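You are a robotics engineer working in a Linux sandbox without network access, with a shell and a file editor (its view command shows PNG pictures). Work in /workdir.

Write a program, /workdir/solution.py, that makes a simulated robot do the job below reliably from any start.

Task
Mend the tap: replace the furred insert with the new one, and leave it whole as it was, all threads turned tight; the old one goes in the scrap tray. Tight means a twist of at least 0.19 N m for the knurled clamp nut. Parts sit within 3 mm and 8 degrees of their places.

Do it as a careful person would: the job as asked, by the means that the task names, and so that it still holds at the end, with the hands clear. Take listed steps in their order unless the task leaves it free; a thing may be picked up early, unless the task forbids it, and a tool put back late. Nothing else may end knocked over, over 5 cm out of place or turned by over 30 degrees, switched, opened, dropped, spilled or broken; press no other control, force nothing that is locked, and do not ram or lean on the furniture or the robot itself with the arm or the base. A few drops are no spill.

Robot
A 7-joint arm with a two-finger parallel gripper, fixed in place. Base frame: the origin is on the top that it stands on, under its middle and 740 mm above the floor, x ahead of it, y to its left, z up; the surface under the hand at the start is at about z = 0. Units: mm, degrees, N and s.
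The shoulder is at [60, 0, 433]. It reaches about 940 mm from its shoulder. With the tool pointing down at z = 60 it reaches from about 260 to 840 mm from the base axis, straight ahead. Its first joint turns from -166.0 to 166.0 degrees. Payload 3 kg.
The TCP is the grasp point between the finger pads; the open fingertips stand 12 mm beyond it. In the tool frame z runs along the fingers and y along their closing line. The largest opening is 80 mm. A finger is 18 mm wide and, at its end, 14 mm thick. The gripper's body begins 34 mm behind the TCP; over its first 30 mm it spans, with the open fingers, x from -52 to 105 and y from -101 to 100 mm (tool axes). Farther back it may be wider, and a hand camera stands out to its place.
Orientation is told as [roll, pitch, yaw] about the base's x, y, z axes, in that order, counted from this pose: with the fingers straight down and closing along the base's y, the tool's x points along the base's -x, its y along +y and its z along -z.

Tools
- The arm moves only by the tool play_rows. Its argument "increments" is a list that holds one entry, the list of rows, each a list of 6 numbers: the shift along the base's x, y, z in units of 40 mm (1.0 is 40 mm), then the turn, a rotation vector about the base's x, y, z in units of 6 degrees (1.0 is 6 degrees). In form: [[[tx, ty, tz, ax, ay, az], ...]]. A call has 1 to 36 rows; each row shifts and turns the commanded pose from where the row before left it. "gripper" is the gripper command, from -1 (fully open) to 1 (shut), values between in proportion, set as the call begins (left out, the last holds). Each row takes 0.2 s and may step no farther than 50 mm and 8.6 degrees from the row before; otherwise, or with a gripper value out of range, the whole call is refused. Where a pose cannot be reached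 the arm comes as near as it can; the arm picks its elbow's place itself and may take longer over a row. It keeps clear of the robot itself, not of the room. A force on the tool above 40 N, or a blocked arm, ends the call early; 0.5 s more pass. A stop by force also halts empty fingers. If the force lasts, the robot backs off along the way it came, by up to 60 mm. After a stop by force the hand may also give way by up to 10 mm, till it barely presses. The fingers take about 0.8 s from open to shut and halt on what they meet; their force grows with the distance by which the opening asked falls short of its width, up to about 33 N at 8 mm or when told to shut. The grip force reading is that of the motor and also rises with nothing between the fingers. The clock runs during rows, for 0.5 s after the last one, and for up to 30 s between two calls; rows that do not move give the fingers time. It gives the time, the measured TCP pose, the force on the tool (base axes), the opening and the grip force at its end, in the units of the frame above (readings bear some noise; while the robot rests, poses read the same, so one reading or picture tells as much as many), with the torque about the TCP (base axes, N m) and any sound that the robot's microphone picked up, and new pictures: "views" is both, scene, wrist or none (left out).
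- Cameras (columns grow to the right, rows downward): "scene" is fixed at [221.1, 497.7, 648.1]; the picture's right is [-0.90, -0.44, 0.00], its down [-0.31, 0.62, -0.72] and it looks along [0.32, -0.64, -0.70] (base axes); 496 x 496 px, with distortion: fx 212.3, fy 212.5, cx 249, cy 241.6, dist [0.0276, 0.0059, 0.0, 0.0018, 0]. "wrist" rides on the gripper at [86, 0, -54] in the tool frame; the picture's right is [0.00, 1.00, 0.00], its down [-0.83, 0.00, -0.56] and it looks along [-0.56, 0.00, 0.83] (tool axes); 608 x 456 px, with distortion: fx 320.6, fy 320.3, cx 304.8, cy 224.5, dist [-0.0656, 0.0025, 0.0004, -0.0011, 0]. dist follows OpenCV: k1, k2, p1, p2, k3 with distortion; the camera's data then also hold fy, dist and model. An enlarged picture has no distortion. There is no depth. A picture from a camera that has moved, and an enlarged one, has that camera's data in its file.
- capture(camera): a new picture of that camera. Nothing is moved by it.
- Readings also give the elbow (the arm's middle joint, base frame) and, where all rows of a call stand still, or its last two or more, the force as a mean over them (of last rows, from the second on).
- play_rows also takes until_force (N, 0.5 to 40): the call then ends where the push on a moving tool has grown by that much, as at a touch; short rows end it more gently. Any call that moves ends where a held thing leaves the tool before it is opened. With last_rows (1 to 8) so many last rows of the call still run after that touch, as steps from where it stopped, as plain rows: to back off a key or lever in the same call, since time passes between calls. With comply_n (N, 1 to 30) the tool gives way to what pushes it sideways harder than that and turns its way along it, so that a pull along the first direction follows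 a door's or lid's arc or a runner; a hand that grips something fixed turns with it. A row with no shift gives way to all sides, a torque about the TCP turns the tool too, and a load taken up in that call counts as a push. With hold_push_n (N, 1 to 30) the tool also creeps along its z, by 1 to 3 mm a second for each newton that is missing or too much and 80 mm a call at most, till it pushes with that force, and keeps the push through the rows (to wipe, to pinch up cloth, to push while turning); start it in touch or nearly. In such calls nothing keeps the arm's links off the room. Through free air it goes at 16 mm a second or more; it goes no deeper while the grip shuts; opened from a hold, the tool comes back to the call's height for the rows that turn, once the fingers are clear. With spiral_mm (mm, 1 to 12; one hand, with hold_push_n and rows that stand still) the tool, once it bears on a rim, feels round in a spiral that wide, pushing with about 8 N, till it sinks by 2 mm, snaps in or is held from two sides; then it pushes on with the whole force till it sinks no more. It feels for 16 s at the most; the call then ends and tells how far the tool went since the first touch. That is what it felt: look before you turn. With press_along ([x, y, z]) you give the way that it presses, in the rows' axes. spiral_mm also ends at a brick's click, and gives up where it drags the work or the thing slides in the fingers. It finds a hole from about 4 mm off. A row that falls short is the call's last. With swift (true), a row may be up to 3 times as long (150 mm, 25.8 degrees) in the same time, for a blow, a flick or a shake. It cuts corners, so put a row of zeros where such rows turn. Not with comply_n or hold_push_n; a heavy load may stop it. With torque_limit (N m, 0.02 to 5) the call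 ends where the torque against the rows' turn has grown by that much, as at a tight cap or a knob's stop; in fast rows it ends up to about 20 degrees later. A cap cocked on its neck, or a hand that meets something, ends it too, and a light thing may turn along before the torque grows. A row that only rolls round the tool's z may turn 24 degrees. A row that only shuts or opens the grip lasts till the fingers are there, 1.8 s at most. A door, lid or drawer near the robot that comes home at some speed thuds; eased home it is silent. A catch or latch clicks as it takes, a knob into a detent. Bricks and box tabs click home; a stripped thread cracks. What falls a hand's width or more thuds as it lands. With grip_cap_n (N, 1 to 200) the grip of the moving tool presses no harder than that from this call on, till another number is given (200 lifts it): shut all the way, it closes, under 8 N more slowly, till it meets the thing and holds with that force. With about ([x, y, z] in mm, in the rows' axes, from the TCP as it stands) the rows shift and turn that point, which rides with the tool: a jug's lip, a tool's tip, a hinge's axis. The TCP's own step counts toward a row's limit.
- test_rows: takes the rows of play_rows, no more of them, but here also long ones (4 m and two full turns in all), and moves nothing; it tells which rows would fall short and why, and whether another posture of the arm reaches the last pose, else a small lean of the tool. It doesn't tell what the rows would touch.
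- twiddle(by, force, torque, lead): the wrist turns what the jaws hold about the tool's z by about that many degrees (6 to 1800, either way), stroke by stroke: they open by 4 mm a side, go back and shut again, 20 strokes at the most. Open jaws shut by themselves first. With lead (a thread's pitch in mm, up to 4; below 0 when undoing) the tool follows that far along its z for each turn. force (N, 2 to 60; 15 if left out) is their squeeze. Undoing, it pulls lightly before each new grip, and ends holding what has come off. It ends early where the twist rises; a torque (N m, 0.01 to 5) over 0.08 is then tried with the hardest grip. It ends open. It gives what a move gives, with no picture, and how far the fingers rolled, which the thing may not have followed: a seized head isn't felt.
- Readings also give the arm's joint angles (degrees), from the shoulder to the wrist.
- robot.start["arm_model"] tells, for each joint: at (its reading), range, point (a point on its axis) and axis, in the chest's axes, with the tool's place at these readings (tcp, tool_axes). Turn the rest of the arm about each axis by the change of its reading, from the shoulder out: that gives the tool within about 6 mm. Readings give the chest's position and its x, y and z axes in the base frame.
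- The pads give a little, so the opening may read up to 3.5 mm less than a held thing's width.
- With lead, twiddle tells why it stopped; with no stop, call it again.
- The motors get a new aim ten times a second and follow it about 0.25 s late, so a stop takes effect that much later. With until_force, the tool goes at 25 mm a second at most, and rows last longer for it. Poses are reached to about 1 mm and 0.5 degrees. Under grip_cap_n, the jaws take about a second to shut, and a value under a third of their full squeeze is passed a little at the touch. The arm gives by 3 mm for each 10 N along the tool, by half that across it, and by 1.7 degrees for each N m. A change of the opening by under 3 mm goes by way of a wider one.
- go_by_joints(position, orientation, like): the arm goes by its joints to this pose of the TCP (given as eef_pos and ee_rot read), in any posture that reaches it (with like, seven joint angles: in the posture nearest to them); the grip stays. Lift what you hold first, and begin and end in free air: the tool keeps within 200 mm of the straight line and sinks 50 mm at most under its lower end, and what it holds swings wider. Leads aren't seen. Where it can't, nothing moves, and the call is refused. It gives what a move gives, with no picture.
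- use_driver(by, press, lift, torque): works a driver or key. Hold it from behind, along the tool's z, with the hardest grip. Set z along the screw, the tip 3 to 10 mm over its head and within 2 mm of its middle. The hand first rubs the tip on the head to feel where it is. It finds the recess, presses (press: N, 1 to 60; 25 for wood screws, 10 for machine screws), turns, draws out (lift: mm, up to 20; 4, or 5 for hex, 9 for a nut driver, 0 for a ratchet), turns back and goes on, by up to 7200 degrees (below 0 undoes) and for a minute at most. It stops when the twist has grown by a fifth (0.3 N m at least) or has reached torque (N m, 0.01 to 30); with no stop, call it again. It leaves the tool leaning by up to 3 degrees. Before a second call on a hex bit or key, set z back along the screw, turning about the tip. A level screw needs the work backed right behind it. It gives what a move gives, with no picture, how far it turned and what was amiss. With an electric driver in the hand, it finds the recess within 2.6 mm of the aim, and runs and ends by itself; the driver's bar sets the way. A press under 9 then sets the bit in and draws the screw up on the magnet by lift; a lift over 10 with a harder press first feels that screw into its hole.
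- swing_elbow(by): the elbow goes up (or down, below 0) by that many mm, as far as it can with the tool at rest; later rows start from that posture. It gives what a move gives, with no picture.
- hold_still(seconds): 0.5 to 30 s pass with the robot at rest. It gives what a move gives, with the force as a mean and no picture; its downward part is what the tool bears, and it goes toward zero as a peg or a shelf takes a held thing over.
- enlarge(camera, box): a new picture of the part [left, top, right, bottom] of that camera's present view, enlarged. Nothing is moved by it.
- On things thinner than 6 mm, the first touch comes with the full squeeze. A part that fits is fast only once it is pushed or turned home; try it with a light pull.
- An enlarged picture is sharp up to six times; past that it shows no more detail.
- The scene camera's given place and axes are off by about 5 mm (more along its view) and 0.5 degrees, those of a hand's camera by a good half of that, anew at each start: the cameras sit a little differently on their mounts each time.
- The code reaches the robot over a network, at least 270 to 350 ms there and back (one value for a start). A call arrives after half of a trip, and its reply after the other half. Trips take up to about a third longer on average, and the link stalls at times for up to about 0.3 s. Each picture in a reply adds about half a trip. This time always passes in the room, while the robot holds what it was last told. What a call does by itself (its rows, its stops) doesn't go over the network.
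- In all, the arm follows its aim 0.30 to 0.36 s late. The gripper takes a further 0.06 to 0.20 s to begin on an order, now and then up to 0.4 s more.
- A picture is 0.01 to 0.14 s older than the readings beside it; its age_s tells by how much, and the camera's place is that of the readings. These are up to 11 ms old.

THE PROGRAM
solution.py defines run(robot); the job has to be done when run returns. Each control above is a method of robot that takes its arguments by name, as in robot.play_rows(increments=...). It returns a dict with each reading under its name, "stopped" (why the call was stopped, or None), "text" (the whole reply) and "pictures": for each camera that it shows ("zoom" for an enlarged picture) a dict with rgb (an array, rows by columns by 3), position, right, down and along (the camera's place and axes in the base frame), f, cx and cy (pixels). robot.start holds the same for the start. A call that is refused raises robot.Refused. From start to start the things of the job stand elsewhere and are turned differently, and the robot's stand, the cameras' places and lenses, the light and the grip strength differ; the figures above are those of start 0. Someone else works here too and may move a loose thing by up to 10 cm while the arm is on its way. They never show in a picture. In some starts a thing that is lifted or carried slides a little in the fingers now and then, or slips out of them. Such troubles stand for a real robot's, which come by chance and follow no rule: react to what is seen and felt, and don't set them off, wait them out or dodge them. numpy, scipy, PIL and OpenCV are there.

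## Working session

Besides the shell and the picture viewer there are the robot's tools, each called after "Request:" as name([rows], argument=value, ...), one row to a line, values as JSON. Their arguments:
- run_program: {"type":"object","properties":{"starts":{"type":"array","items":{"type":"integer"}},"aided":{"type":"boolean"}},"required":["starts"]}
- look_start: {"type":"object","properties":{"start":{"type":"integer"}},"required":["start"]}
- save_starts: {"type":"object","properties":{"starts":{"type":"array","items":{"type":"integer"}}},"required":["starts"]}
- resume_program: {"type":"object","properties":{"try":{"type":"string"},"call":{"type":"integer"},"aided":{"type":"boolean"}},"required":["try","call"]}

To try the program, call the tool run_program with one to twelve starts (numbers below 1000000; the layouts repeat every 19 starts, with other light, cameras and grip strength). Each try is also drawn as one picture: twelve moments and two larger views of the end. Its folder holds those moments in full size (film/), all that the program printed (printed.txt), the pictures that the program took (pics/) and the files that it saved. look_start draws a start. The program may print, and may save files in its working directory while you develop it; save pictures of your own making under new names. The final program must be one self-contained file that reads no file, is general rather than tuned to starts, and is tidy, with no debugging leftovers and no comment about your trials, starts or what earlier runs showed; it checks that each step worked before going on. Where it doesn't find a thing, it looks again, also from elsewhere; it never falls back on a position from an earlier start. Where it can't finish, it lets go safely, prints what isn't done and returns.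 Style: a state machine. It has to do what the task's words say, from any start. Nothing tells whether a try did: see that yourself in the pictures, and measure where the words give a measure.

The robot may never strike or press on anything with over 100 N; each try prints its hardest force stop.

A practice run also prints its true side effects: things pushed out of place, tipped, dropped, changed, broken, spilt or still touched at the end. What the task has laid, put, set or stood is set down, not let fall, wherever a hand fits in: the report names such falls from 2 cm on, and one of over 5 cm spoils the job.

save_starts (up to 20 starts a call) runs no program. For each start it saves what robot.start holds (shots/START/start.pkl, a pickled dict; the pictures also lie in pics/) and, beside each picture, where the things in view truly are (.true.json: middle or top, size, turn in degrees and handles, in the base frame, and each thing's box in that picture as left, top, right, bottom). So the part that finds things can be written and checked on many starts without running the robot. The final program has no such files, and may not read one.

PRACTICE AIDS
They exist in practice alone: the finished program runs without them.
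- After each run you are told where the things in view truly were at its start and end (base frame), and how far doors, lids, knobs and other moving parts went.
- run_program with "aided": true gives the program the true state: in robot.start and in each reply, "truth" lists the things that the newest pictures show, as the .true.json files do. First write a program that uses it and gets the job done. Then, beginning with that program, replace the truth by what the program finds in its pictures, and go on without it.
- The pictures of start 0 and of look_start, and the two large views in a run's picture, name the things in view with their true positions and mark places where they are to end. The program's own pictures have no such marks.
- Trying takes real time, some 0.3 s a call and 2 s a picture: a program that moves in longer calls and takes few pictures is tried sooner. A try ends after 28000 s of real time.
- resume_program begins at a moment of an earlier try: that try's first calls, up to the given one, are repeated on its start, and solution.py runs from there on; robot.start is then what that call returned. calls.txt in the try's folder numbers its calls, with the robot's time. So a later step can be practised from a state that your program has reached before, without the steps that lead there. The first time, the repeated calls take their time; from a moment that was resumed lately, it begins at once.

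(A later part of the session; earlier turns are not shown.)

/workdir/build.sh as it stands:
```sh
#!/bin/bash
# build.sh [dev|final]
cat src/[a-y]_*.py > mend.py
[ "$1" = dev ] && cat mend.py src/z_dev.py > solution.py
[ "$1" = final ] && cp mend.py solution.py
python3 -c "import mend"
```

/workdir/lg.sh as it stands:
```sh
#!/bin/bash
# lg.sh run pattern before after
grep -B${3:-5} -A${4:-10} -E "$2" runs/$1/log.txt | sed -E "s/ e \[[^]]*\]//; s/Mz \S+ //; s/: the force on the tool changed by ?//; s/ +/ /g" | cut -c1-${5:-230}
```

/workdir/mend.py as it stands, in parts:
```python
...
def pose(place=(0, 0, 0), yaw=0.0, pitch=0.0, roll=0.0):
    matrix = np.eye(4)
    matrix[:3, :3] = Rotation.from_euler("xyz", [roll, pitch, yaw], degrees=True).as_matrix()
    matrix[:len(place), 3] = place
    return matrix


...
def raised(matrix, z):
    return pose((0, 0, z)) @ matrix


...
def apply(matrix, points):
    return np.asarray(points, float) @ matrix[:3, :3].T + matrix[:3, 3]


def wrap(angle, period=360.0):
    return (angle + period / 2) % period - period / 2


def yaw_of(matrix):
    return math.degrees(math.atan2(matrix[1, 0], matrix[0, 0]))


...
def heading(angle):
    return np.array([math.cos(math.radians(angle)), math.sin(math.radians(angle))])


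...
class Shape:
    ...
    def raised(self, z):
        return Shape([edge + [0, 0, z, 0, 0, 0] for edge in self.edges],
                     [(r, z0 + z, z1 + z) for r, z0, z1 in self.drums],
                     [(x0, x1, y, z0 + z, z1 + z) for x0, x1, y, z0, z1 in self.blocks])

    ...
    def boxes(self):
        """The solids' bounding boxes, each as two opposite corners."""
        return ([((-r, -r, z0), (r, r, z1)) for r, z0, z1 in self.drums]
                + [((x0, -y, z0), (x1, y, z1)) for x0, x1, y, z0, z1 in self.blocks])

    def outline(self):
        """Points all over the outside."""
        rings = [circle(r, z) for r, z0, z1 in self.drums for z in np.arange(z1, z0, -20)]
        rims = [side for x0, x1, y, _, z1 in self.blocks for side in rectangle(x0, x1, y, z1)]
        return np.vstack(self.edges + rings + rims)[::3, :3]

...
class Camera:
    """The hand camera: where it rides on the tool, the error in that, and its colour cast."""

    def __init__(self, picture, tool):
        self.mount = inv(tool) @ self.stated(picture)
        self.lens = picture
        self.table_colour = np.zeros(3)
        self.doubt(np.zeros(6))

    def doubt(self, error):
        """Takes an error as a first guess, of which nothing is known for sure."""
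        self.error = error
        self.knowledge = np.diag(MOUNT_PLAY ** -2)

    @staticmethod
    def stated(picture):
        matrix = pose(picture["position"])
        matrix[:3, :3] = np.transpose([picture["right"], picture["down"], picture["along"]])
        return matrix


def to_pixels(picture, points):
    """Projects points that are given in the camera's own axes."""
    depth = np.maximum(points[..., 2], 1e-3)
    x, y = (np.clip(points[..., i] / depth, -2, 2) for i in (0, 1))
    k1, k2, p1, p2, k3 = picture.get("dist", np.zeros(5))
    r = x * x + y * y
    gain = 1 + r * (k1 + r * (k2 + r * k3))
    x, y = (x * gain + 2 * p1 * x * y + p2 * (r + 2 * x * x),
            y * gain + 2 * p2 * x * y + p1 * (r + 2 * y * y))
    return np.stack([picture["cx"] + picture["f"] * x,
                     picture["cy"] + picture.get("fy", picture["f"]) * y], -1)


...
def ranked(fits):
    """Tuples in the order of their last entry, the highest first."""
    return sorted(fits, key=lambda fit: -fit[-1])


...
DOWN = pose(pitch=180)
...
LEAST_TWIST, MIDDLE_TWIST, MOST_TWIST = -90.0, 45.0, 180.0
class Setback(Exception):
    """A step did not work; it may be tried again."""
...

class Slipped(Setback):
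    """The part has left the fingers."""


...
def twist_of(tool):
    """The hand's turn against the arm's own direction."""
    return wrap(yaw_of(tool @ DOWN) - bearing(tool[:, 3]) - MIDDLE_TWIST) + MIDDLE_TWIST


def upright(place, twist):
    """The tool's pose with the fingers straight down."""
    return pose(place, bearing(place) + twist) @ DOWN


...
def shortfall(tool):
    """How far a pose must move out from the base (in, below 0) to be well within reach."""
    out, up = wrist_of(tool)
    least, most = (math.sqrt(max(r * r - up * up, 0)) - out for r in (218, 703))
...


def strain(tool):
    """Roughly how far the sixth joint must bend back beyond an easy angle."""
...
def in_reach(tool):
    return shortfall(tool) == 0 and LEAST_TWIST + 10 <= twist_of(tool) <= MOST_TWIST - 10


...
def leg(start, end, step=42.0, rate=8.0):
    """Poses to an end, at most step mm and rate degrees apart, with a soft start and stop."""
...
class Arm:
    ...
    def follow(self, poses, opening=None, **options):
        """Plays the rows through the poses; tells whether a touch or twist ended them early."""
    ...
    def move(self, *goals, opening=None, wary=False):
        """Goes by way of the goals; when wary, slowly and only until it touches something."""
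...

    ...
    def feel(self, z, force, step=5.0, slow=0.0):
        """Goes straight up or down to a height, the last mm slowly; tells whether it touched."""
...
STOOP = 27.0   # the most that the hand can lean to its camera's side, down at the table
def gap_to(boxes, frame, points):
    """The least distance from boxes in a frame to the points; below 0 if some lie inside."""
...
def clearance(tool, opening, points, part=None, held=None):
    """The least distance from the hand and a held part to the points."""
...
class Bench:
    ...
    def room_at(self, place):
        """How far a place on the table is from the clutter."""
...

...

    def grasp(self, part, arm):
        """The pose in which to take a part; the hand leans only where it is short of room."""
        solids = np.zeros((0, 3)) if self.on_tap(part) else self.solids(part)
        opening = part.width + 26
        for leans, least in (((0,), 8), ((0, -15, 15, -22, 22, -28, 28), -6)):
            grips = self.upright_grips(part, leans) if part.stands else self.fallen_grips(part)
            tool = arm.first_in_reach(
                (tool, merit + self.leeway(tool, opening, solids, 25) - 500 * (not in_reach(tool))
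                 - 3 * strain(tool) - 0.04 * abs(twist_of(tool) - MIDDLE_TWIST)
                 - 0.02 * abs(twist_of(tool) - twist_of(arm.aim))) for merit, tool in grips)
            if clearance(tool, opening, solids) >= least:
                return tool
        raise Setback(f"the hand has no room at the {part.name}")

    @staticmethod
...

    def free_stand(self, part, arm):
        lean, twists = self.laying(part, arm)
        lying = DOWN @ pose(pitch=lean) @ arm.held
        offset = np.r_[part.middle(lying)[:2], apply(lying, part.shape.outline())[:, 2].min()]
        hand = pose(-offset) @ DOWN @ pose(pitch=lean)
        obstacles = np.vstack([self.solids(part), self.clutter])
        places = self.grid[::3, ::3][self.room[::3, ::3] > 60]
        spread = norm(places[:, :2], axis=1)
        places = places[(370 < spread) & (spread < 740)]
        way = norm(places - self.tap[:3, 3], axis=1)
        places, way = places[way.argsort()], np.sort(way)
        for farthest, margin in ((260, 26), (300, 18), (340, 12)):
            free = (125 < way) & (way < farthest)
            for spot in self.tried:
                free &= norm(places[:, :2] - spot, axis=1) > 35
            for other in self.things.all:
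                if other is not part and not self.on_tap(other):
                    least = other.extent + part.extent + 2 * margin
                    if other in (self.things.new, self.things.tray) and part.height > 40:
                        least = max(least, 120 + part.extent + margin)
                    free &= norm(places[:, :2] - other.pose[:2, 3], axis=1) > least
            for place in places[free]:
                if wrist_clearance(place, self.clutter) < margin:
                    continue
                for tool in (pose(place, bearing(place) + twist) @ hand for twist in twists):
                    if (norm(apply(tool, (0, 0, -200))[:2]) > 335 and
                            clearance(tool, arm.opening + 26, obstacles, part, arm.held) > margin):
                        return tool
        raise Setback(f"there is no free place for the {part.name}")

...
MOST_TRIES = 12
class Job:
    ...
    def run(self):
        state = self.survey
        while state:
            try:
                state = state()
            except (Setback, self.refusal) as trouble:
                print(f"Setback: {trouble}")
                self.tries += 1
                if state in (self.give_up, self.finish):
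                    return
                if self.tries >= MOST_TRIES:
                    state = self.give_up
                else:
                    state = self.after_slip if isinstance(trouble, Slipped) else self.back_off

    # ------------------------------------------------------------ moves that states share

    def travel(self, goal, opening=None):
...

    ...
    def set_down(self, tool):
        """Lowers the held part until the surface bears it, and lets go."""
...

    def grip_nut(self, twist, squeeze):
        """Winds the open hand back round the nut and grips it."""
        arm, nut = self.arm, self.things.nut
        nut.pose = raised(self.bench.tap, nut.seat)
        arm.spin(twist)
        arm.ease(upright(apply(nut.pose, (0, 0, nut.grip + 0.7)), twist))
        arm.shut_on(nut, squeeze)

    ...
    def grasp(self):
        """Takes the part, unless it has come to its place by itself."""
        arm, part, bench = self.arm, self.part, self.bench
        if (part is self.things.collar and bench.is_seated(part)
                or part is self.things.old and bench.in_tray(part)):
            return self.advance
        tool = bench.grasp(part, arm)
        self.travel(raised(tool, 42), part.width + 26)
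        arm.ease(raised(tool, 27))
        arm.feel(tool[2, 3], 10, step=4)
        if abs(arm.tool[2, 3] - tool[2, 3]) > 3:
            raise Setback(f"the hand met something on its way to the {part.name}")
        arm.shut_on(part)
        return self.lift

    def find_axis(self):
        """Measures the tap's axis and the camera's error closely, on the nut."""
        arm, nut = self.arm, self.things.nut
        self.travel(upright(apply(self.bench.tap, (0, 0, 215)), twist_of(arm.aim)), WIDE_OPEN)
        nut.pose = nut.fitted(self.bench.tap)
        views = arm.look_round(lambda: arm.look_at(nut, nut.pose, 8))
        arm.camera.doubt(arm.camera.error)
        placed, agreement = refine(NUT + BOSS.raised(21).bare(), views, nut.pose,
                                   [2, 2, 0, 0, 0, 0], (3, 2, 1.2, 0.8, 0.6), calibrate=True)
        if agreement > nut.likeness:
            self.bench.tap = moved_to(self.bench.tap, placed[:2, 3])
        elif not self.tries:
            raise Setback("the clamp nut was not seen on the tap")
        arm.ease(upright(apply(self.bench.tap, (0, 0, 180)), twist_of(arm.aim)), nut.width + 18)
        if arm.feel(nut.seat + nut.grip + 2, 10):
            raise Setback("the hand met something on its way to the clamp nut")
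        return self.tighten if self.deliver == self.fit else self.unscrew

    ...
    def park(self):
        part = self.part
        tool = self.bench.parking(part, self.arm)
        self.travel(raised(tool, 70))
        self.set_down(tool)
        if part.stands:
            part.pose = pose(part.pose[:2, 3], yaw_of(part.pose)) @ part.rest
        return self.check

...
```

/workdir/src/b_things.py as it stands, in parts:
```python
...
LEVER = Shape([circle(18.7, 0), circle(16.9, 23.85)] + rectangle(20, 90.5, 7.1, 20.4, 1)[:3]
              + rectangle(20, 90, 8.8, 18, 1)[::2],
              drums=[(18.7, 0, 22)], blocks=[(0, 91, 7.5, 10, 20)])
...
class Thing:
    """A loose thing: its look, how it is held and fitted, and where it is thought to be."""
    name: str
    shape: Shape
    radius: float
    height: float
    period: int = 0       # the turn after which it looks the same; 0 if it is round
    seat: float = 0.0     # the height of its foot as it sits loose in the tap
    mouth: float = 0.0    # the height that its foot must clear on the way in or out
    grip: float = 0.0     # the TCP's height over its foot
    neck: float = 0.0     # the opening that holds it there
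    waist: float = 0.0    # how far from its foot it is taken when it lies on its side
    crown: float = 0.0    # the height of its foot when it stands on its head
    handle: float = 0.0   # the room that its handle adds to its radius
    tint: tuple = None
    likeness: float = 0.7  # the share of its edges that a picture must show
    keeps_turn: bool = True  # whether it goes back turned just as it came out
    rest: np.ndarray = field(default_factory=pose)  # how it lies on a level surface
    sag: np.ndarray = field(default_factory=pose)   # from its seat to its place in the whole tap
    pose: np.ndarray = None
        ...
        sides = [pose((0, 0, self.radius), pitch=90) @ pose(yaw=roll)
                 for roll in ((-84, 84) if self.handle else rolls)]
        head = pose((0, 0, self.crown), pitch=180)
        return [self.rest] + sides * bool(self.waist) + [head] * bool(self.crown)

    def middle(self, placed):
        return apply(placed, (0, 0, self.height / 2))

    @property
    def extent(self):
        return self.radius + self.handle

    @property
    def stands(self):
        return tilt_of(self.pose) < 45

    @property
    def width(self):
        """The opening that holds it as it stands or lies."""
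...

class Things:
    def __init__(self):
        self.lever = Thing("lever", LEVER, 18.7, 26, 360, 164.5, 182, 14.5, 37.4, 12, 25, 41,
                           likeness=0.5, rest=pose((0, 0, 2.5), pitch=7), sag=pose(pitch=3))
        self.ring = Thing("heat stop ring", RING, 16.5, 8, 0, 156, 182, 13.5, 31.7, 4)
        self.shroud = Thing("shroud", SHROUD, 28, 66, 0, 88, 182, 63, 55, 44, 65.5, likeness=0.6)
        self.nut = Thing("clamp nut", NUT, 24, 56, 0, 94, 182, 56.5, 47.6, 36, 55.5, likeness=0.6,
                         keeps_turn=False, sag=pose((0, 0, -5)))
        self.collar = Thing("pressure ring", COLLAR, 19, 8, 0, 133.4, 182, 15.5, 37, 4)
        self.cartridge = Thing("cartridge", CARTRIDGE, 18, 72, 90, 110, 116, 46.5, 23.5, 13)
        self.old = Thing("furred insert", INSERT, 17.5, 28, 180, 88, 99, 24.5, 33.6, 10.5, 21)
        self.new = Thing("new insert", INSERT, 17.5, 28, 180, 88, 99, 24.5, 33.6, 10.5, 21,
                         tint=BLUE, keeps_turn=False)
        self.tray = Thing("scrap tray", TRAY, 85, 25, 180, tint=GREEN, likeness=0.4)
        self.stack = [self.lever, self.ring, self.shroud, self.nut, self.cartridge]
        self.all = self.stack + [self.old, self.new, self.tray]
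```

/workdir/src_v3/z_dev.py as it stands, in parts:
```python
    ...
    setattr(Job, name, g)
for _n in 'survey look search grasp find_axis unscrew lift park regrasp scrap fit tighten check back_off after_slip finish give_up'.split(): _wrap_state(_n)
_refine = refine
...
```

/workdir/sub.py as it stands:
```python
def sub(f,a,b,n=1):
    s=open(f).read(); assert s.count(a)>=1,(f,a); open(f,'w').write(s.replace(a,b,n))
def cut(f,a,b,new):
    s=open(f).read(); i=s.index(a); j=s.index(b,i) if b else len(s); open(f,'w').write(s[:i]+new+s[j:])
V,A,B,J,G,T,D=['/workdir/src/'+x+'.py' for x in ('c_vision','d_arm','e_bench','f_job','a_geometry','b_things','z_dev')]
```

Request:
run_program(starts=[0,1,2,4,5,6,7,8], aided=true)

```text
start 0: the program ran to its end; ended at 480 s after 211 calls; force stops 0; side effects: none; picture: runs/037_start0/film.png
truly, at the start (base frame, mm): new insert middle [592.0, 452.0, 14.0], turned -59.0 degrees; tap shroud middle [426.0, 253.0, 121.0], turned 45.0 degrees; heat stop ring middle [425.0, 253.0, 160.0], turned 45.0 degrees; tap lever middle [452.0, 279.0, 176.0], turned 45.0 degrees; scrap tray top [695.0, 272.0, 4.0], turned -80.0 degrees; leaflet middle [484.0, 585.0, 133.0], turned 37.0 degrees
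truly, at the end (base frame, mm): new insert middle [592.0, 452.0, 14.0], turned -59.0 degrees; tap cartridge middle [609.0, 125.0, 36.0], turned 10.0 degrees; pressure ring middle [609.0, 125.0, 28.0], turned 10.0 degrees; tap shroud middle [281.0, 259.0, 33.0], turned -11.0 degrees; heat stop ring middle [341.0, 153.0, 4.0], turned 29.0 degrees; tap lever middle [516.0, 99.0, 11.0], turned -16.0 degrees; knurled clamp nut middle [238.0, 362.0, 28.0], turned 23.0 degrees; furred insert middle [426.0, 253.0, 102.0], turned 45.0 degrees; scrap tray top [695.0, 272.0, 4.0], turned -80.0 degrees; scrap tray middle [695.0, 272.0, 13.0], turned -80.0 degrees
TIP lever from 7 gap 0 press 1.2 lean 0 cam True sink 0.6 -> 7 [514.0, 99.0, 11.0]
TIP lever from 177 gap 0 press 1.2 lean 12 cam True sink -0.2 -> 7 [516.0, 99.0, 11.0]
TRIAL shroud a pose was out of reach
TIP clamp nut from 0 gap 0 press 1.2 lean 0 cam False sink 0.8 -> 0 [238.0, 362.0, 28.0]
TIP cartridge from 0 gap 0 press 1.2 lean 0 cam True sink 1.3 -> 0 [609.0, 125.0, 36.0]
TRIAL new insert no room to tip
end 479.6 calls 211 left 8

start 1: the program ran to its end; ended at 682 s after 293 calls; force stops 0; side effects: none; picture: runs/037_start1/film.png
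truly, at the start (base frame, mm): new insert middle [435.0, -280.0, 14.0], turned 18.0 degrees; tap shroud middle [383.0, -494.0, 121.0], turned 135.0 degrees; heat stop ring middle [383.0, -494.0, 160.0], turned 135.0 degrees; tap lever middle [357.0, -467.0, 176.0], turned 135.0 degrees; scrap tray top [309.0, -179.0, 4.0], turned -122.0 degrees
truly, at the end (base frame, mm): new insert middle [440.0, -289.0, 14.0], turned 18.0 degrees; tap cartridge middle [590.0, -553.0, 18.0], turned -117.0 degrees; tap shroud middle [237.0, -354.0, 33.0], turned 117.0 degrees; heat stop ring middle [522.0, -429.0, 4.0], turned -132.0 degrees; tap lever middle [359.0, -675.0, 11.0], turned -124.0 degrees; knurled clamp nut middle [617.0, -343.0, 24.0], turned 151.0 degrees; furred insert middle [384.0, -493.0, 102.0], turned 135.0 degrees; scrap tray top [309.0, -179.0, 4.0], turned -122.0 degrees; scrap tray middle [309.0, -179.0, 13.0], turned -122.0 degrees
TIP lever from 7 gap 0 press 1.2 lean 0 cam False sink 0.8 -> 7 [359.0, -675.0, 11.0]
TIP shroud from 0 gap 0 press 1.2 lean 0 cam True sink 2.3 -> 0 [237.0, -354.0, 33.0]
TIP clamp nut from 0 gap 0 press 1.2 lean 0 cam False sink 0.9 -> 90 [621.0, -338.0, 24.0]
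TIP clamp nut from 90 gap 0 press 1.2 lean 0 cam True sink -0.5 -> 90 [619.0, -341.0, 24.0]
TIP clamp nut from 90 gap 0 press 1.2 lean 0 cam True sink -0.6 -> 90 [618.0, -342.0, 24.0]
TIP clamp nut from 90 gap 0 press 1.2 lean 0 cam True sink -0.5 -> 90 [617.0, -343.0, 24.0]
TIP cartridge from 0 gap 0 press 1.2 lean 0 cam False sink 1.2 -> 90 [590.0, -553.0, 18.0]
TRIAL cartridge no room to tip
TIP new insert from 0 gap 0 press 1.2 lean 0 cam True sink 1.3 -> 90 [448.0, -305.0, 17.0]
TIP new insert from 90 gap 0 press 1.2 lean 0 cam True sink 0.0 -> 0 [440.0, -289.0, 14.0]
end 680.8 calls 293 left 8

start 2: the program ran to its end; ended at 666 s after 292 calls; force stops 1, the hardest at 40 N; side effects: none; picture: runs/037_start2/film.png
truly, at the start (base frame, mm): new insert middle [335.0, 77.0, 14.0], turned -111.0 degrees; tap shroud middle [570.0, -78.0, 121.0], turned 180.0 degrees; heat stop ring middle [570.0, -78.0, 160.0], turned -180.0 degrees; tap lever middle [533.0, -78.0, 176.0], turned 180.0 degrees; scrap tray top [260.0, -108.0, 4.0], turned 180.0 degrees
truly, at the end (base frame, mm): new insert middle [354.0, 69.0, 14.0], turned -111.0 degrees; tap cartridge middle [500.0, 153.0, 36.0], turned -146.0 degrees; pressure ring middle [500.0, 153.0, 28.0], turned -146.0 degrees; tap shroud middle [724.0, -103.0, 33.0], turned -129.0 degrees; heat stop ring middle [546.0, 77.0, 4.0], turned 144.0 degrees; tap lever middle [680.0, -8.0, 11.0], turned -85.0 degrees; knurled clamp nut middle [638.0, 138.0, 24.0], turned -89.0 degrees; furred insert middle [570.0, -78.0, 102.0], turned -180.0 degrees; scrap tray top [260.0, -108.0, 4.0], turned 180.0 degrees; scrap tray middle [260.0, -108.0, 13.0], turned 180.0 degrees; leaflet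 middle [327.0, -308.0, 133.0], turned 177.0 degrees
TIP lever from 7 gap 0 press 1.2 lean 0 cam False sink 0.8 -> 7 [680.0, -5.0, 11.0]
TIP lever from 177 gap 0 press 1.2 lean 12 cam False sink 0.1 -> 7 [680.0, -8.0, 11.0]
TIP shroud from 0 gap 0 press 1.2 lean 0 cam False sink 2.2 -> 0 [724.0, -103.0, 33.0]
TIP clamp nut from 0 gap 0 press 1.2 lean 0 cam True sink 0.9 -> 90 [638.0, 139.0, 24.0]
TIP clamp nut from 90 gap 0 press 1.2 lean 12 cam True sink 1.6 -> 90 [638.0, 138.0, 24.0]
TIP clamp nut from 90 gap 0 press 1.2 lean 12 cam True sink 1.6 -> 90 [638.0, 138.0, 24.0]
TIP clamp nut from 90 gap 0 press 1.2 lean 12 cam True sink 1.6 -> 90 [638.0, 138.0, 24.0]
TIP cartridge from 0 gap 0 press 1.2 lean 0 cam False sink 1.2 -> 0 [500.0, 153.0, 36.0]
TRIAL new insert stopped in row 13: the force on the tool passed its limit at 40 N (the readings are from after the stop); the commanded pose is now the measured one
end 665.8 calls 292 left 8

start 4: the program ran to its end; ended at 512 s after 225 calls; force stops 1, the hardest at 40 N; side effects: none; picture: runs/037_start4/film.png
truly, at the start (base frame, mm): new insert middle [332.0, -108.0, 14.0], turned -124.0 degrees; tap shroud middle [419.0, -458.0, 121.0], turned 135.0 degrees; tap lever middle [393.0, -432.0, 176.0], turned 135.0 degrees; scrap tray top [419.0, -254.0, 4.0], turned 82.0 degrees
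truly, at the end (base frame, mm): new insert middle [292.0, -107.0, 14.0], turned -124.0 degrees; tap cartridge middle [578.0, -178.0, 18.0], turned 173.0 degrees; pressure ring middle [577.0, -186.0, 18.0], turned 173.0 degrees; tap shroud middle [560.0, -362.0, 33.0], turned 160.0 degrees; tap lever middle [374.0, -621.0, 11.0], turned -120.0 degrees; knurled clamp nut middle [253.0, -354.0, 28.0], turned 101.0 degrees; scrap tray top [419.0, -254.0, 4.0], turned 82.0 degrees; scrap tray middle [419.0, -254.0, 13.0], turned 82.0 degrees
TIP lever from 7 gap 0 press 2.5 lean 0 cam False sink 0.8 -> 7 [374.0, -621.0, 11.0]
TIP shroud from 0 gap 0 press 2.5 lean 0 cam False sink 1.5 -> 0 [560.0, -362.0, 33.0]
TIP clamp nut from 0 gap 0 press 2.5 lean 0 cam True sink 0.8 -> 90 [251.0, -311.0, 24.0]
TRIAL clamp nut stopped in row 27: the force on the tool passed its limit at 40 N (the readings are from after the stop); the commanded pose is now the measured one
TIP cartridge from 0 gap 0 press 2.5 lean 0 cam True sink 1.3 -> 90 [578.0, -178.0, 18.0]
TRIAL cartridge no room to tip
TIP new insert from 0 gap 0 press 2.5 lean 0 cam True sink 1.1 -> 0 [292.0, -107.0, 14.0]
end 510.9 calls 225 left 8

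start 5: the program ran to its end; ended at 702 s after 290 calls; force stops 0; side effects: none; picture: runs/037_start5/film.png
truly, at the start (base frame, mm): new insert middle [71.0, 600.0, 14.0], turned 70.0 degrees; tap shroud middle [143.0, 536.0, 121.0], turned 45.0 degrees; heat stop ring middle [143.0, 536.0, 160.0], turned 45.0 degrees; tap lever middle [169.0, 562.0, 176.0], turned 45.0 degrees; scrap tray top [341.0, 776.0, 4.0], turned 45.0 degrees
truly, at the end (base frame, mm): new insert middle [71.0, 600.0, 14.0], turned 70.0 degrees; tap cartridge middle [302.0, 321.0, 18.0], turned 57.0 degrees; pressure ring middle [299.0, 323.0, 18.0], turned 56.0 degrees; tap shroud middle [312.0, 527.0, 33.0], turned 35.0 degrees; heat stop ring middle [238.0, 451.0, 4.0], turned 38.0 degrees; tap lever middle [68.0, 376.0, 11.0], turned -156.0 degrees; knurled clamp nut middle [-48.0, 474.0, 24.0], turned -150.0 degrees; furred insert middle [143.0, 536.0, 102.0], turned 45.0 degrees; scrap tray top [341.0, 776.0, 4.0], turned 45.0 degrees
TIP lever from 7 gap 0 press 1.2 lean 0 cam True sink 0.7 -> 7 [68.0, 376.0, 11.0]
TIP shroud from 0 gap 0 press 1.2 lean 0 cam True sink 2.2 -> 0 [312.0, 527.0, 33.0]
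TIP clamp nut from 0 gap 0 press 1.2 lean 0 cam False sink 0.8 -> 90 [-48.0, 478.0, 24.0]
TIP clamp nut from 90 gap 0 press 1.2 lean 12 cam True sink 1.2 -> 90 [-50.0, 476.0, 24.0]
TIP clamp nut from 90 gap 0 press 1.2 lean 12 cam True sink 0.9 -> 90 [-49.0, 475.0, 24.0]
TIP clamp nut from 90 gap 0 press 1.2 lean 12 cam True sink 1.0 -> 90 [-48.0, 474.0, 24.0]
TIP cartridge from 0 gap 0 press 1.2 lean 0 cam True sink 1.3 -> 90 [302.0, 321.0, 18.0]
TIP cartridge from 90 gap 0 press 1.2 lean 12 cam False sink 1.2 -> 90 [302.0, 321.0, 18.0]
TIP cartridge from 90 gap 0 press 1.2 lean 12 cam False sink 1.1 -> 90 [301.0, 321.0, 18.0]
TIP cartridge from 90 gap 0 press 1.2 lean 12 cam False sink 0.9 -> 90 [302.0, 321.0, 18.0]
TRIAL new insert no room to tip
end 701.4 calls 290 left 8

start 6: the program ran to its end; ended at 617 s after 278 calls; force stops 0; side effects: none; picture: runs/037_start6/film.png
truly, at the start (base frame, mm): new insert middle [431.0, -175.0, 14.0], turned 51.0 degrees; tap shroud middle [454.0, -423.0, 121.0], turned 135.0 degrees; heat stop ring middle [454.0, -423.0, 160.0], turned 135.0 degrees; tap lever middle [428.0, -397.0, 176.0], turned 135.0 degrees; scrap tray top [214.0, -225.0, 4.0], turned 135.0 degrees; leaflet middle [85.0, -428.0, 133.0], turned 154.0 degrees
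truly, at the end (base frame, mm): new insert middle [432.0, -186.0, 14.0], turned 25.0 degrees; tap cartridge middle [602.0, -95.0, 18.0], turned 155.0 degrees; pressure ring middle [599.0, -102.0, 18.0], turned 155.0 degrees; tap shroud middle [654.0, -284.0, 33.0], turned 173.0 degrees; heat stop ring middle [525.0, -226.0, 4.0], turned 106.0 degrees; tap lever middle [585.0, -449.0, 11.0], turned -128.0 degrees; knurled clamp nut middle [622.0, -184.0, 24.0], turned 146.0 degrees; furred insert middle [454.0, -423.0, 102.0], turned 135.0 degrees; scrap tray top [214.0, -225.0, 4.0], turned 135.0 degrees; scrap tray middle [214.0, -225.0, 13.0], turned 135.0 degrees; leaflet middle [85.0, -428.0, 133.0], turned 154.0 degrees
TIP lever from 7 gap 0 press 1.2 lean 0 cam False sink 1.4 -> 7 [585.0, -449.0, 11.0]
TIP shroud from 0 gap 0 press 1.2 lean 0 cam True sink 1.1 -> 0 [654.0, -284.0, 33.0]
TIP clamp nut from 0 gap 0 press 1.2 lean 0 cam False sink 0.9 -> 90 [614.0, -174.0, 24.0]
TIP clamp nut from 90 gap 0 press 1.2 lean 0 cam True sink -0.5 -> 90 [613.0, -178.0, 24.0]
TIP clamp nut from 90 gap 0 press 1.2 lean 0 cam True sink -0.7 -> 90 [613.0, -177.0, 24.0]
TIP clamp nut from 90 gap 0 press 1.2 lean 0 cam True sink -0.7 -> 90 [611.0, -180.0, 24.0]
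TIP cartridge from 0 gap 0 press 1.2 lean 0 cam False sink 1.3 -> 90 [602.0, -95.0, 18.0]
TRIAL cartridge no room to tip
TIP new insert from 0 gap 0 press 1.2 lean 0 cam True sink 1.3 -> 0 [432.0, -186.0, 14.0]
end 616.6 calls 278 left 8

start 7: the program ran to its end; ended at 505 s after 226 calls; force stops 0; side effects: none; picture: runs/037_start7/film.png
truly, at the start (base frame, mm): new insert middle [343.0, 496.0, 14.0], turned -122.0 degrees; tap shroud middle [423.0, 383.0, 121.0], turned -135.0 degrees; heat stop ring middle [423.0, 383.0, 160.0], turned -135.0 degrees; tap lever middle [397.0, 357.0, 176.0], turned -135.0 degrees; scrap tray top [225.0, 143.0, 4.0], turned -135.0 degrees; leaflet middle [454.0, -43.0, 133.0], turned -140.0 degrees
truly, at the end (base frame, mm): new insert middle [351.0, 508.0, 14.0], turned -64.0 degrees; tap cartridge middle [190.0, 456.0, 36.0], turned -64.0 degrees; pressure ring middle [191.0, 456.0, 28.0], turned -79.0 degrees; tap shroud middle [594.0, 419.0, 33.0], turned -156.0 degrees; heat stop ring middle [533.0, 494.0, 4.0], turned -89.0 degrees; tap lever middle [550.0, 283.0, 11.0], turned -27.0 degrees; knurled clamp nut middle [202.0, 319.0, 24.0], turned 89.0 degrees; furred insert middle [423.0, 383.0, 102.0], turned -135.0 degrees; scrap tray top [225.0, 143.0, 4.0], turned -135.0 degrees; scrap tray middle [225.0, 143.0, 13.0], turned -135.0 degrees
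TRIAL lever no room to tip
TIP shroud from 0 gap 0 press 1.2 lean 0 cam True sink 1.9 -> 0 [594.0, 419.0, 33.0]
TRIAL clamp nut a pose was out of reach
TIP cartridge from 0 gap 0 press 1.2 lean 0 cam True sink 1.3 -> 89 [213.0, 493.0, 18.0]
TIP cartridge from 90 gap 0 press 1.2 lean 0 cam True sink -0.7 -> 0 [190.0, 456.0, 36.0]
TIP new insert from 0 gap 0 press 1.2 lean 0 cam False sink 1.3 -> 0 [351.0, 508.0, 14.0]
end 504.9 calls 226 left 8

start 8: the program ran to its end; ended at 552 s after 250 calls; force stops 0; side effects: none; picture: runs/037_start8/film.png
truly, at the start (base frame, mm): new insert middle [244.0, 434.0, 14.0], turned 134.0 degrees; tap shroud middle [278.0, 620.0, 121.0], turned -90.0 degrees; heat stop ring middle [278.0, 620.0, 160.0], turned -90.0 degrees; tap lever middle [278.0, 583.0, 176.0], turned -90.0 degrees; scrap tray top [308.0, 310.0, 4.0], turned -90.0 degrees
truly, at the end (base frame, mm): new insert middle [248.0, 449.0, 14.0], turned -169.0 degrees; tap cartridge middle [8.0, 523.0, 18.0], turned -111.0 degrees; pressure ring middle [15.0, 520.0, 18.0], turned -111.0 degrees; tap shroud middle [142.0, 589.0, 33.0], turned -161.0 degrees; tap lever middle [441.0, 610.0, 11.0], turned 0.0 degrees; knurled clamp nut middle [13.0, 645.0, 24.0], turned 59.0 degrees; furred insert middle [278.0, 620.0, 102.0], turned -90.0 degrees; scrap tray top [308.0, 310.0, 4.0], turned -90.0 degrees; scrap tray middle [308.0, 310.0, 13.0], turned -90.0 degrees; leaflet middle [546.0, 257.0, 133.0], turned -110.0 degrees
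TRIAL lever no room to tip
TIP shroud from 0 gap 0 press 2.5 lean 0 cam False sink 3.0 -> 0 [148.0, 580.0, 33.0]
TIP clamp nut from 0 gap 0 press 2.5 lean 0 cam False sink 0.8 -> 90 [13.0, 645.0, 24.0]
TRIAL clamp nut no room to tip
TIP cartridge from 0 gap 0 press 2.5 lean 0 cam False sink 1.1 -> 90 [41.0, 516.0, 18.0]
TIP cartridge from 90 gap 16 press 2.5 lean 12 cam True sink 1.2 -> 90 [31.0, 516.0, 18.0]
TIP cartridge from 90 gap 16 press 2.5 lean 12 cam True sink 0.8 -> 90 [8.0, 523.0, 18.0]
TRIAL cartridge no room to tip
TIP new insert from 0 gap 0 press 2.5 lean 0 cam True sink 1.2 -> 0 [248.0, 449.0, 14.0]
end 551.1 calls 250 left 8
```

```bash
cd /workdir; ./lg.sh 037_start2 "TIP (new|clamp)" 0 6 200 | grep -v pic | tail -32; ./lg.sh 037_start4 "TIP clamp" 0 6 200 | grep -v pic| tail -8;  grep -E "identify lever" runs/037_start*/log.txt | cut -c1-210
```

```text
--
 TIP clamp nut gap 0 press 1.2 lean 12 cam ahead True twist 168 room 59 (669.0 139.7 57.9 y-179.3 t12.0)
209 n36 {'gripper': 1.0} t 471.4 p [669.7, 137.9, 218.9] r [-0.2, -12.1, -179.4] F [0.3, 0.0, -0.7] w 0.2 f 34.9 j -20 42 37 98 -24 61 -154 
210 n5 {'gripper': 1.0} t 473.4 p [669.3, 140.0, 91.7] r [-0.2, -12.1, -179.4] F [0.6, -0.1, -1.0] w 0.2 f 34.8 j -15 55 31 94 -30 52 -151 
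211 n7 t 475.8 p [669.3, 138.0, 71.7] r [-0.2, -12.0, -179.5] F [-0.4, 0.0, -0.3] w 0.2 f 35.2 j -14 58 30 93 -31 50 -151 
212 n3 t 477.4 p [669.6, 139.1, 71.9] r [0.3, -12.1, -179.1] F [-0.5, -0.5, 0.0] w 0.2 f 34.8 j -14 58 30 93 -31 51 -151 
213 n14 {'until_f': 3} t 480.2 p [669.5, 140.1, 59.5] r [0.3, -12.1, -179.1] F [0.2, -0.6, 0.2] w 0.2 f 34.6 j -13 59 29 92 -32 50 -151 STOP stopped in row 10: the force on the tool changed b 
 touched at 1.6
--
 TIP clamp nut gap 0 press 1.2 lean 12 cam ahead True twist 168 room 59 (668.8 138.1 57.9 y-179.4 t12.0)
228 n36 {'gripper': 1.0} t 515.5 p [671.0, 136.2, 217.4] r [0.2, -12.1, -179.4] F [0.2, -0.6, -0.1] w 0.0 f 35.1 j -18 41 35 98 -23 61 -155 
229 n5 {'gripper': 1.0} t 517.5 p [669.2, 136.4, 91.3] r [0.3, -12.1, -179.4] F [0.6, 0.7, 0.0] w 0.0 f 34.7 j -13 54 29 95 -29 51 -152 
230 n7 t 519.8 p [669.9, 137.5, 70.7] r [0.3, -12.1, -179.4] F [-0.4, -0.4, 0.2] w 0.0 f 35.0 j -12 57 28 93 -29 50 -152 
231 n3 t 521.4 p [669.9, 137.3, 71.9] r [-0.2, -12.0, -179.3] F [0.3, 0.2, 0.4] w 0.0 f 35.1 j -13 57 28 93 -29 50 -152 
232 n14 {'until_f': 3} t 524.2 p [669.4, 137.5, 59.5] r [-0.2, -12.0, -179.3] F [-0.5, -0.3, 1.7] w 0.0 f 34.7 j -12 58 28 93 -30 49 -152 STOP stopped in row 10: the force on the tool changed b 
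 touched at 1.6
--
 TIP clamp nut gap 0 press 1.2 lean 12 cam ahead True twist 168 room 59 (668.7 138.2 57.9 y-179.6 t12.0)
247 n36 {'gripper': 1.0} t 559.5 p [669.0, 138.3, 218.8] r [-0.1, -11.8, -179.7] F [0.2, 0.2, 0.8] w 0.0 f 34.5 j -17 40 34 99 -21 60 -155 
248 n5 {'gripper': 1.0} t 561.5 p [669.0, 137.6, 91.4] r [-0.1, -11.8, -179.7] F [-0.4, 0.2, 0.3] w 0.0 f 34.8 j -12 54 28 95 -27 50 -153 
249 n7 t 564.0 p [669.4, 137.4, 72.1] r [-0.1, -11.8, -179.7] F [-0.1, 0.1, -0.1] w 0.0 f 34.9 j -12 56 27 94 -28 49 -153 
250 n14 {'until_f': 3} t 566.8 p [669.7, 137.3, 59.5] r [-0.1, -11.8, -179.7] F [0.0, 0.5, 0.8] w 0.0 f 33.9 j -11 58 26 93 -28 48 -153 STOP stopped in row 10: the force on the tool changed b 
 touched at 1.6
251 n31 t 574.0 p [739.9, 137.8, 44.8] r [-0.1, -11.8, -179.7] F [-0.1, -0.3, 0.2] w 0.0 f 35.1 j -6 70 25 69 -27 59 -158 
--
 TIP new insert gap 0 press 1.2 lean 0 cam ahead False twist -43 room 40 (352.0 67.5 33.0 y-30.0 t0.0)
288 n14 {'gripper': 1.0} t 652.9 p [351.1, 67.8, 68.3] r [0.0, 0.0, -30.0] F [0.9, 0.2, 0.2] w 0.0 f 32.4 j 13 30 0 165 1 -15 42 
289 n7 t 655.3 p [352.1, 67.9, 47.1] r [0.0, 0.0, -30.0] F [-0.8, -0.1, 0.1] w 0.0 f 32.0 j 13 35 0 163 1 -18 42 
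290 n14 {'until_f': 3} t 658.1 p [351.9, 67.8, 34.1] r [0.0, 0.0, -30.0] F [0.0, 0.3, 0.4] w 0.0 f 32.0 j 13 38 0 161 1 -19 42 STOP stopped in row 10: the force on the tool changed b 
 touched at 1.1
291 n17 t 661.4 p [371.1, 57.4, 34.3] r [0.1, 0.2, -30.0] F [1.6, 0.2, -0.3] w 0.0 f 0.0 j 10 38 0 159 -1 -16 41 STOP stopped in row 13: the force on the tool passed it ['stops so far: 1, the hardest 
292 n17 {'until_f': 15} t 665.8 p [370.7, 57.9, 114.1] r [0.1, 0.2, -30.0] F [0.0, -0.2, 0.3] w 0.0 f 0.0 j 10 17 1 167 -0 -4 40 ['stops so far: 1, the hardest at 40 N']
--
 TIP clamp nut gap 0 press 2.5 lean 12 cam ahead True twist 151 room 10 (250.6 -342.1 57.9 y90.1 t12.0)
168 n13 {'gripper': 1.0} t 374.6 p [249.5, -342.2, 92.5] r [0.1, -12.0, 90.1] F [0.7, 1.0, 0.7] w 0.0 f 27.6 j -30 30 -25 144 46 27 -188 
169 n7 t 377.0 p [251.0, -342.8, 72.1] r [0.1, -11.9, 90.1] F [0.5, -0.3, 0.1] w 0.0 f 27.6 j -33 33 -21 142 49 25 -190 
170 n14 {'until_f': 3} t 379.9 p [251.0, -342.4, 59.0] r [0.1, -11.9, 90.1] F [0.2, 0.1, 0.8] w 0.0 f 28.1 j -35 35 -19 140 51 24 -192 STOP stopped in row 10: the force on the tool changed b 
 touched at 1.1
171 n31 t 386.1 p [251.0, -389.8, 38.3] r [-1.1, -11.7, 90.6] F [-1.0, 0.8, 0.8] w 0.0 f 0.0 j -40 41 -19 132 50 26 -193 STOP stopped in row 27: the force on the tool passed it ['stops so far: 1, the 
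172 n17 {'until_f': 15} t 390.4 p [250.3, -389.8, 118.4] r [-0.9, -11.7, 90.5] F [-0.1, -0.4, -1.2] w 0.0 f 0.0 j -33 28 -27 138 38 32 -185 ['stops so far: 1, the hardest at 40 N']
runs/037_start0/log.txt:    identify lever guess (468.7 75.6 2.5 y0.0 t7.0) -> (479.0 107.7 23.1 y-15.5 t176.6) [0.56, 0.49, 0.37, 0.35, 0.32, 0.27] TRUE [514.0, 99.0, 11.0] y-15.0 t7
runs/037_start0/log.txt:    identify lever guess (472.0 79.7 2.5 y0.0 t7.0) -> (479.4 108.1 1.1 y-15.4 t8.9) [0.74, 0.63, 0.57, 0.51, 0.38, 0.35] TRUE [516.0, 99.0, 11.0] y-16.0 t7
runs/037_start1/log.txt:    identify lever guess (408.5 -663.5 2.5 y0.0 t7.0) -> (380.0 -643.7 2.5 y-124.2 t7.0) [0.66, 0.65, 0.49, 0.46, 0.35, 0.33] TRUE [359.0, -675.0, 11.0] y-124.0 t7
runs/037_start2/log.txt:    identify lever guess (711.5 33.9 2.5 y0.0 t7.0) -> None [0.47, 0.44, 0.29, 0.25, 0.24, 0.22] TRUE [680.0, -5.0, 11.0] y-86.0 t7
runs/037_start2/log.txt:    identify lever guess (680.0 -5.0 2.5 y0.0 t7.0) -> (677.6 27.7 26.6 y-86.4 t176.8) [0.62, 0.53, 0.52, 0.5, 0.47, 0.43] TRUE [680.0, -5.0, 11.0] y-86.0 t7
runs/037_start2/log.txt:    identify lever guess (709.8 30.0 2.5 y0.0 t7.0) -> (677.2 29.9 3.0 y-85.6 t7.7) [0.66, 0.55, 0.46, 0.42, 0.31, 0.22] TRUE [680.0, -8.0, 11.0] y-85.0 t7
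runs/037_start4/log.txt:    identify lever guess (421.6 -606.1 2.5 y0.0 t7.0) -> (392.0 -587.5 2.5 y-119.8 t7.0) [0.67, 0.66, 0.52, 0.41, 0.39, 0.37] TRUE [374.0, -621.0, 11.0] y-120.0 t7
runs/037_start5/log.txt:    identify lever guess (116.3 358.9 2.5 y0.0 t7.0) -> (102.5 391.3 2.2 y-156.8 t7.5) [0.65, 0.53, 0.45, 0.33, 0.29, 0.26] TRUE [68.0, 376.0, 11.0] y-156.0 t7
runs/037_start6/log.txt:    identify lever guess (635.9 -440.1 2.5 y0.0 t7.0) -> (608.4 -419.9 2.5 y-127.5 t7.0) [0.64, 0.63, 0.57, 0.45, 0.34, 0.27] TRUE [585.0, -449.0, 11.0] y-128.0 t7
```

```bash
cd /workdir; python3 - <<'E'
from sub import *
# things
sub(T,'''Thing("lever", LEVER, 18.7, 26, 360, 164.5, 182, 14.5, 37.4, 12, 25, 41,
                           likeness=0.5, rest=''','''Thing("lever", LEVER, 18.7, 26, 360, 164.5, 182, 14.5, 37.4, 12, handle=41,
                           likeness=0.5, rest=''')
sub(T,"46.5, 23.5, 13)","46.5, 23.5, 46)")
sub(T,"    neck: float = 0.0     # the opening that holds it there\n","    width: float = 0.0    # the opening that holds it there\n")
cut(T,'''
    @property
    def width(self):''','''

class Things:''','')
# arm
sub(A,'''class Slipped(Setback):''','''class HemmedIn(Setback):
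    """The hand has no room to take the part."""


class Slipped(Setback):''')
sub(A,"    return shortfall(tool) == 0 and LEAST_TWIST + 10 <= twist_of(tool) <= MOST_TWIST - 10","    return shortfall(tool) == 0 and LEAST_TWIST + 10 <= twist_of(tool) <= MOST_TWIST - 10")
# bench
cut(B,'''    @staticmethod
    def fallen_grips(part):''','''    def grasp(self, part, arm):''','''    @staticmethod
    def fallen_grips(part):
        """(merit, pose) pairs for taking a fallen part: stooping toward its top, or upright."""
        x, y, z = part.pose[:3, 2]
        if z < -0.7:
            waist, grips = part.crown - part.waist - 5, product(range(0, 360, 15), [STOOP])
        else:
            top = math.degrees(math.atan2(y, x))
            waist, grips = part.waist, [(top + 180, STOOP), (top + 180, 0), (top, 0)]
        for turn, lean in grips:
            tool = pose(apply(part.pose, (0, 0, waist)), turn) @ DOWN @ pose(pitch=-lean)
            yield 0.6 * lean, tool @ pose((0, 0, -7))

''')
sub(B,'''        raise Setback(f"the hand has no room at the {part.name}")
''','''        raise HemmedIn(f"the hand has no room at the {part.name}")

    def sweep(self, part, arm, ways, z, length):
        """The start and end of a push at a part with the shut fingers, by the freest of some ways.

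        z is the height of the fingertips.
        """
        solids, middle = self.solids(part), part.middle(part.pose)
        body = apply(part.pose, part.shape.outline()) - middle
        standing = solids[solids[:, 2] > 9]
        options = []
        for way in ways:
            ahead, beside = (np.r_[heading(way + turn), 0] for turn in (0, 90))
            behind = (body[np.abs(body @ beside) < 20] @ ahead).min() - 22
            landing = pose(length * ahead) @ part.pose
            room = min(gap_to(part.shape.boxes(), landing, standing), self.room_at(landing[:, 3]))
            for twist in range(-75, 170, 15):
                start = upright(np.r_[middle[:2], z + 12] + behind * ahead, twist)
                end = pose((length + 12) * ahead) @ start
                gap = min(clearance(tool, 0, solids) for tool in (start, end))
                if room > 5 and gap > 0 and in_reach(start) and in_reach(end):
                    options.append((start, end, min(gap, 15) + 0.3 * min(room, 90)
                                    - 0.1 * abs(wrap(yaw_of(start) - way, 180))))
        if not options:
            raise HemmedIn(f"the hand has no room to push the {part.name}")
        return ranked(options)[0][:2]
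''')
cut(B,'''    @staticmethod
    def laying(part, arm):''','''    def free_stand(self, part, arm):''','''    @staticmethod
    def laying(part, arm):
        """The hand's lean for putting the held part down, and the twists to try with it.

        The hand cannot lean far enough to stand a fallen part quite upright, so the part is let go
        on the edge of its foot and rocks the rest of the way. One that was taken upright across
        its side, or on its head, is laid so that the hand can stoop toward its top next time.
        """
        x, _, z = (arm.held @ inv(part.rest))[:3, 2]
        slant = math.degrees(math.atan2(x, -z))
        if abs(slant) > 75:
            lean = slant - 102 if slant > 120 else 0
            return lean, (140, 115, 90, 20, -20) if slant > 0 else (-40, -65, -15, 160)
        sway = 0.55 * math.degrees(math.atan2(2 * part.radius, part.height))
        lean = min(slant, 90 - STOOP - sway)
        usual = 10 if lean > 12 else twist_of(arm.aim)
        return lean, sorted(range(-30, 151, 30), key=lambda twist: abs(twist - usual))

''')
sub(B,"for farthest, margin in ((260, 26), (300, 18), (340, 12)):","for farthest, margin in ((260, 26), (300, 18), (340, 12), (500, 12)):")
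sub(B,'''                    if (norm(apply(tool, (0, 0, -200))[:2]) > 335 and
''','''                    if (in_reach(tool) and strain(tool) < 2 and
''')
# job
sub(J,'''                if self.tries >= MOST_TRIES:
                    state = self.give_up
                else:
                    state = self.after_slip if isinstance(trouble, Slipped) else self.back_off
''','''                if self.tries >= MOST_TRIES:
                    state = self.give_up
                elif isinstance(trouble, HemmedIn) and state != self.shove:
                    state = self.shove
                else:
                    state = self.after_slip if isinstance(trouble, Slipped) else self.back_off
''')
sub(J,'''            return self.advance
        tool = bench.grasp(part, arm)
''','''            return self.advance
        if part is self.things.lever and not part.stands:
            return self.tip_over
        tool = bench.grasp(part, arm)
''')
sub(J,'''    def grip_nut(self''','''    def push(self, ways, z, length):
        """Sweeps the shut fingers into the part, to move it by about a length."""
        arm, part = self.arm, self.part
        start, end = self.bench.sweep(part, arm, ways, z, length)
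        self.travel(raised(start, 2 * part.radius + 20), 0)
        if not arm.feel(start[2, 3], 6):
            arm.follow(leg(arm.aim, end, 4), until_force=8)
            part.pose = end @ inv(start) @ part.pose
        arm.move(raised(arm.aim, 120))

    def grip_nut(self''')
sub(J,'''    def find_axis(self):''','''    def shove(self):
        """Pushes a part to where the hand has room; one that could roll, only along its axis."""
        part = self.part
        x, y, z = part.pose[:3, 2]
        ways = range(0, 360, 15)
        if abs(z) < 0.7 and not part.handle:
            ways = math.degrees(math.atan2(y, x)) + np.array([0, 180])
        top = apply(part.pose, part.shape.outline())[:, 2].max()
        self.push(ways, max(top - 38, part.pose[2, 3] * part.stands + 3), 60)
        return self.search

    def tip_over(self):
        """Pushes the lever from its side onto its foot."""
        part = self.part
        x, y, _ = part.pose[:3, 2]
        self.push([math.degrees(math.atan2(-y, -x))], part.pose[2, 3] + part.radius - 7, 28)
        self.tries += 1
        return self.search if self.tries < MOST_TRIES else self.give_up

    def find_axis(self):''')
sub(J,'''        self.set_down(tool)
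        if part.stands:''','''        self.set_down(tool)
        self.bench.tried.clear()
        if part.stands:''')
sub(D,"'survey look search grasp","'survey look search shove tip_over grasp")
E
grep -n "neck" src/*.py; ./build.sh dev
```

```text
(no output)
```

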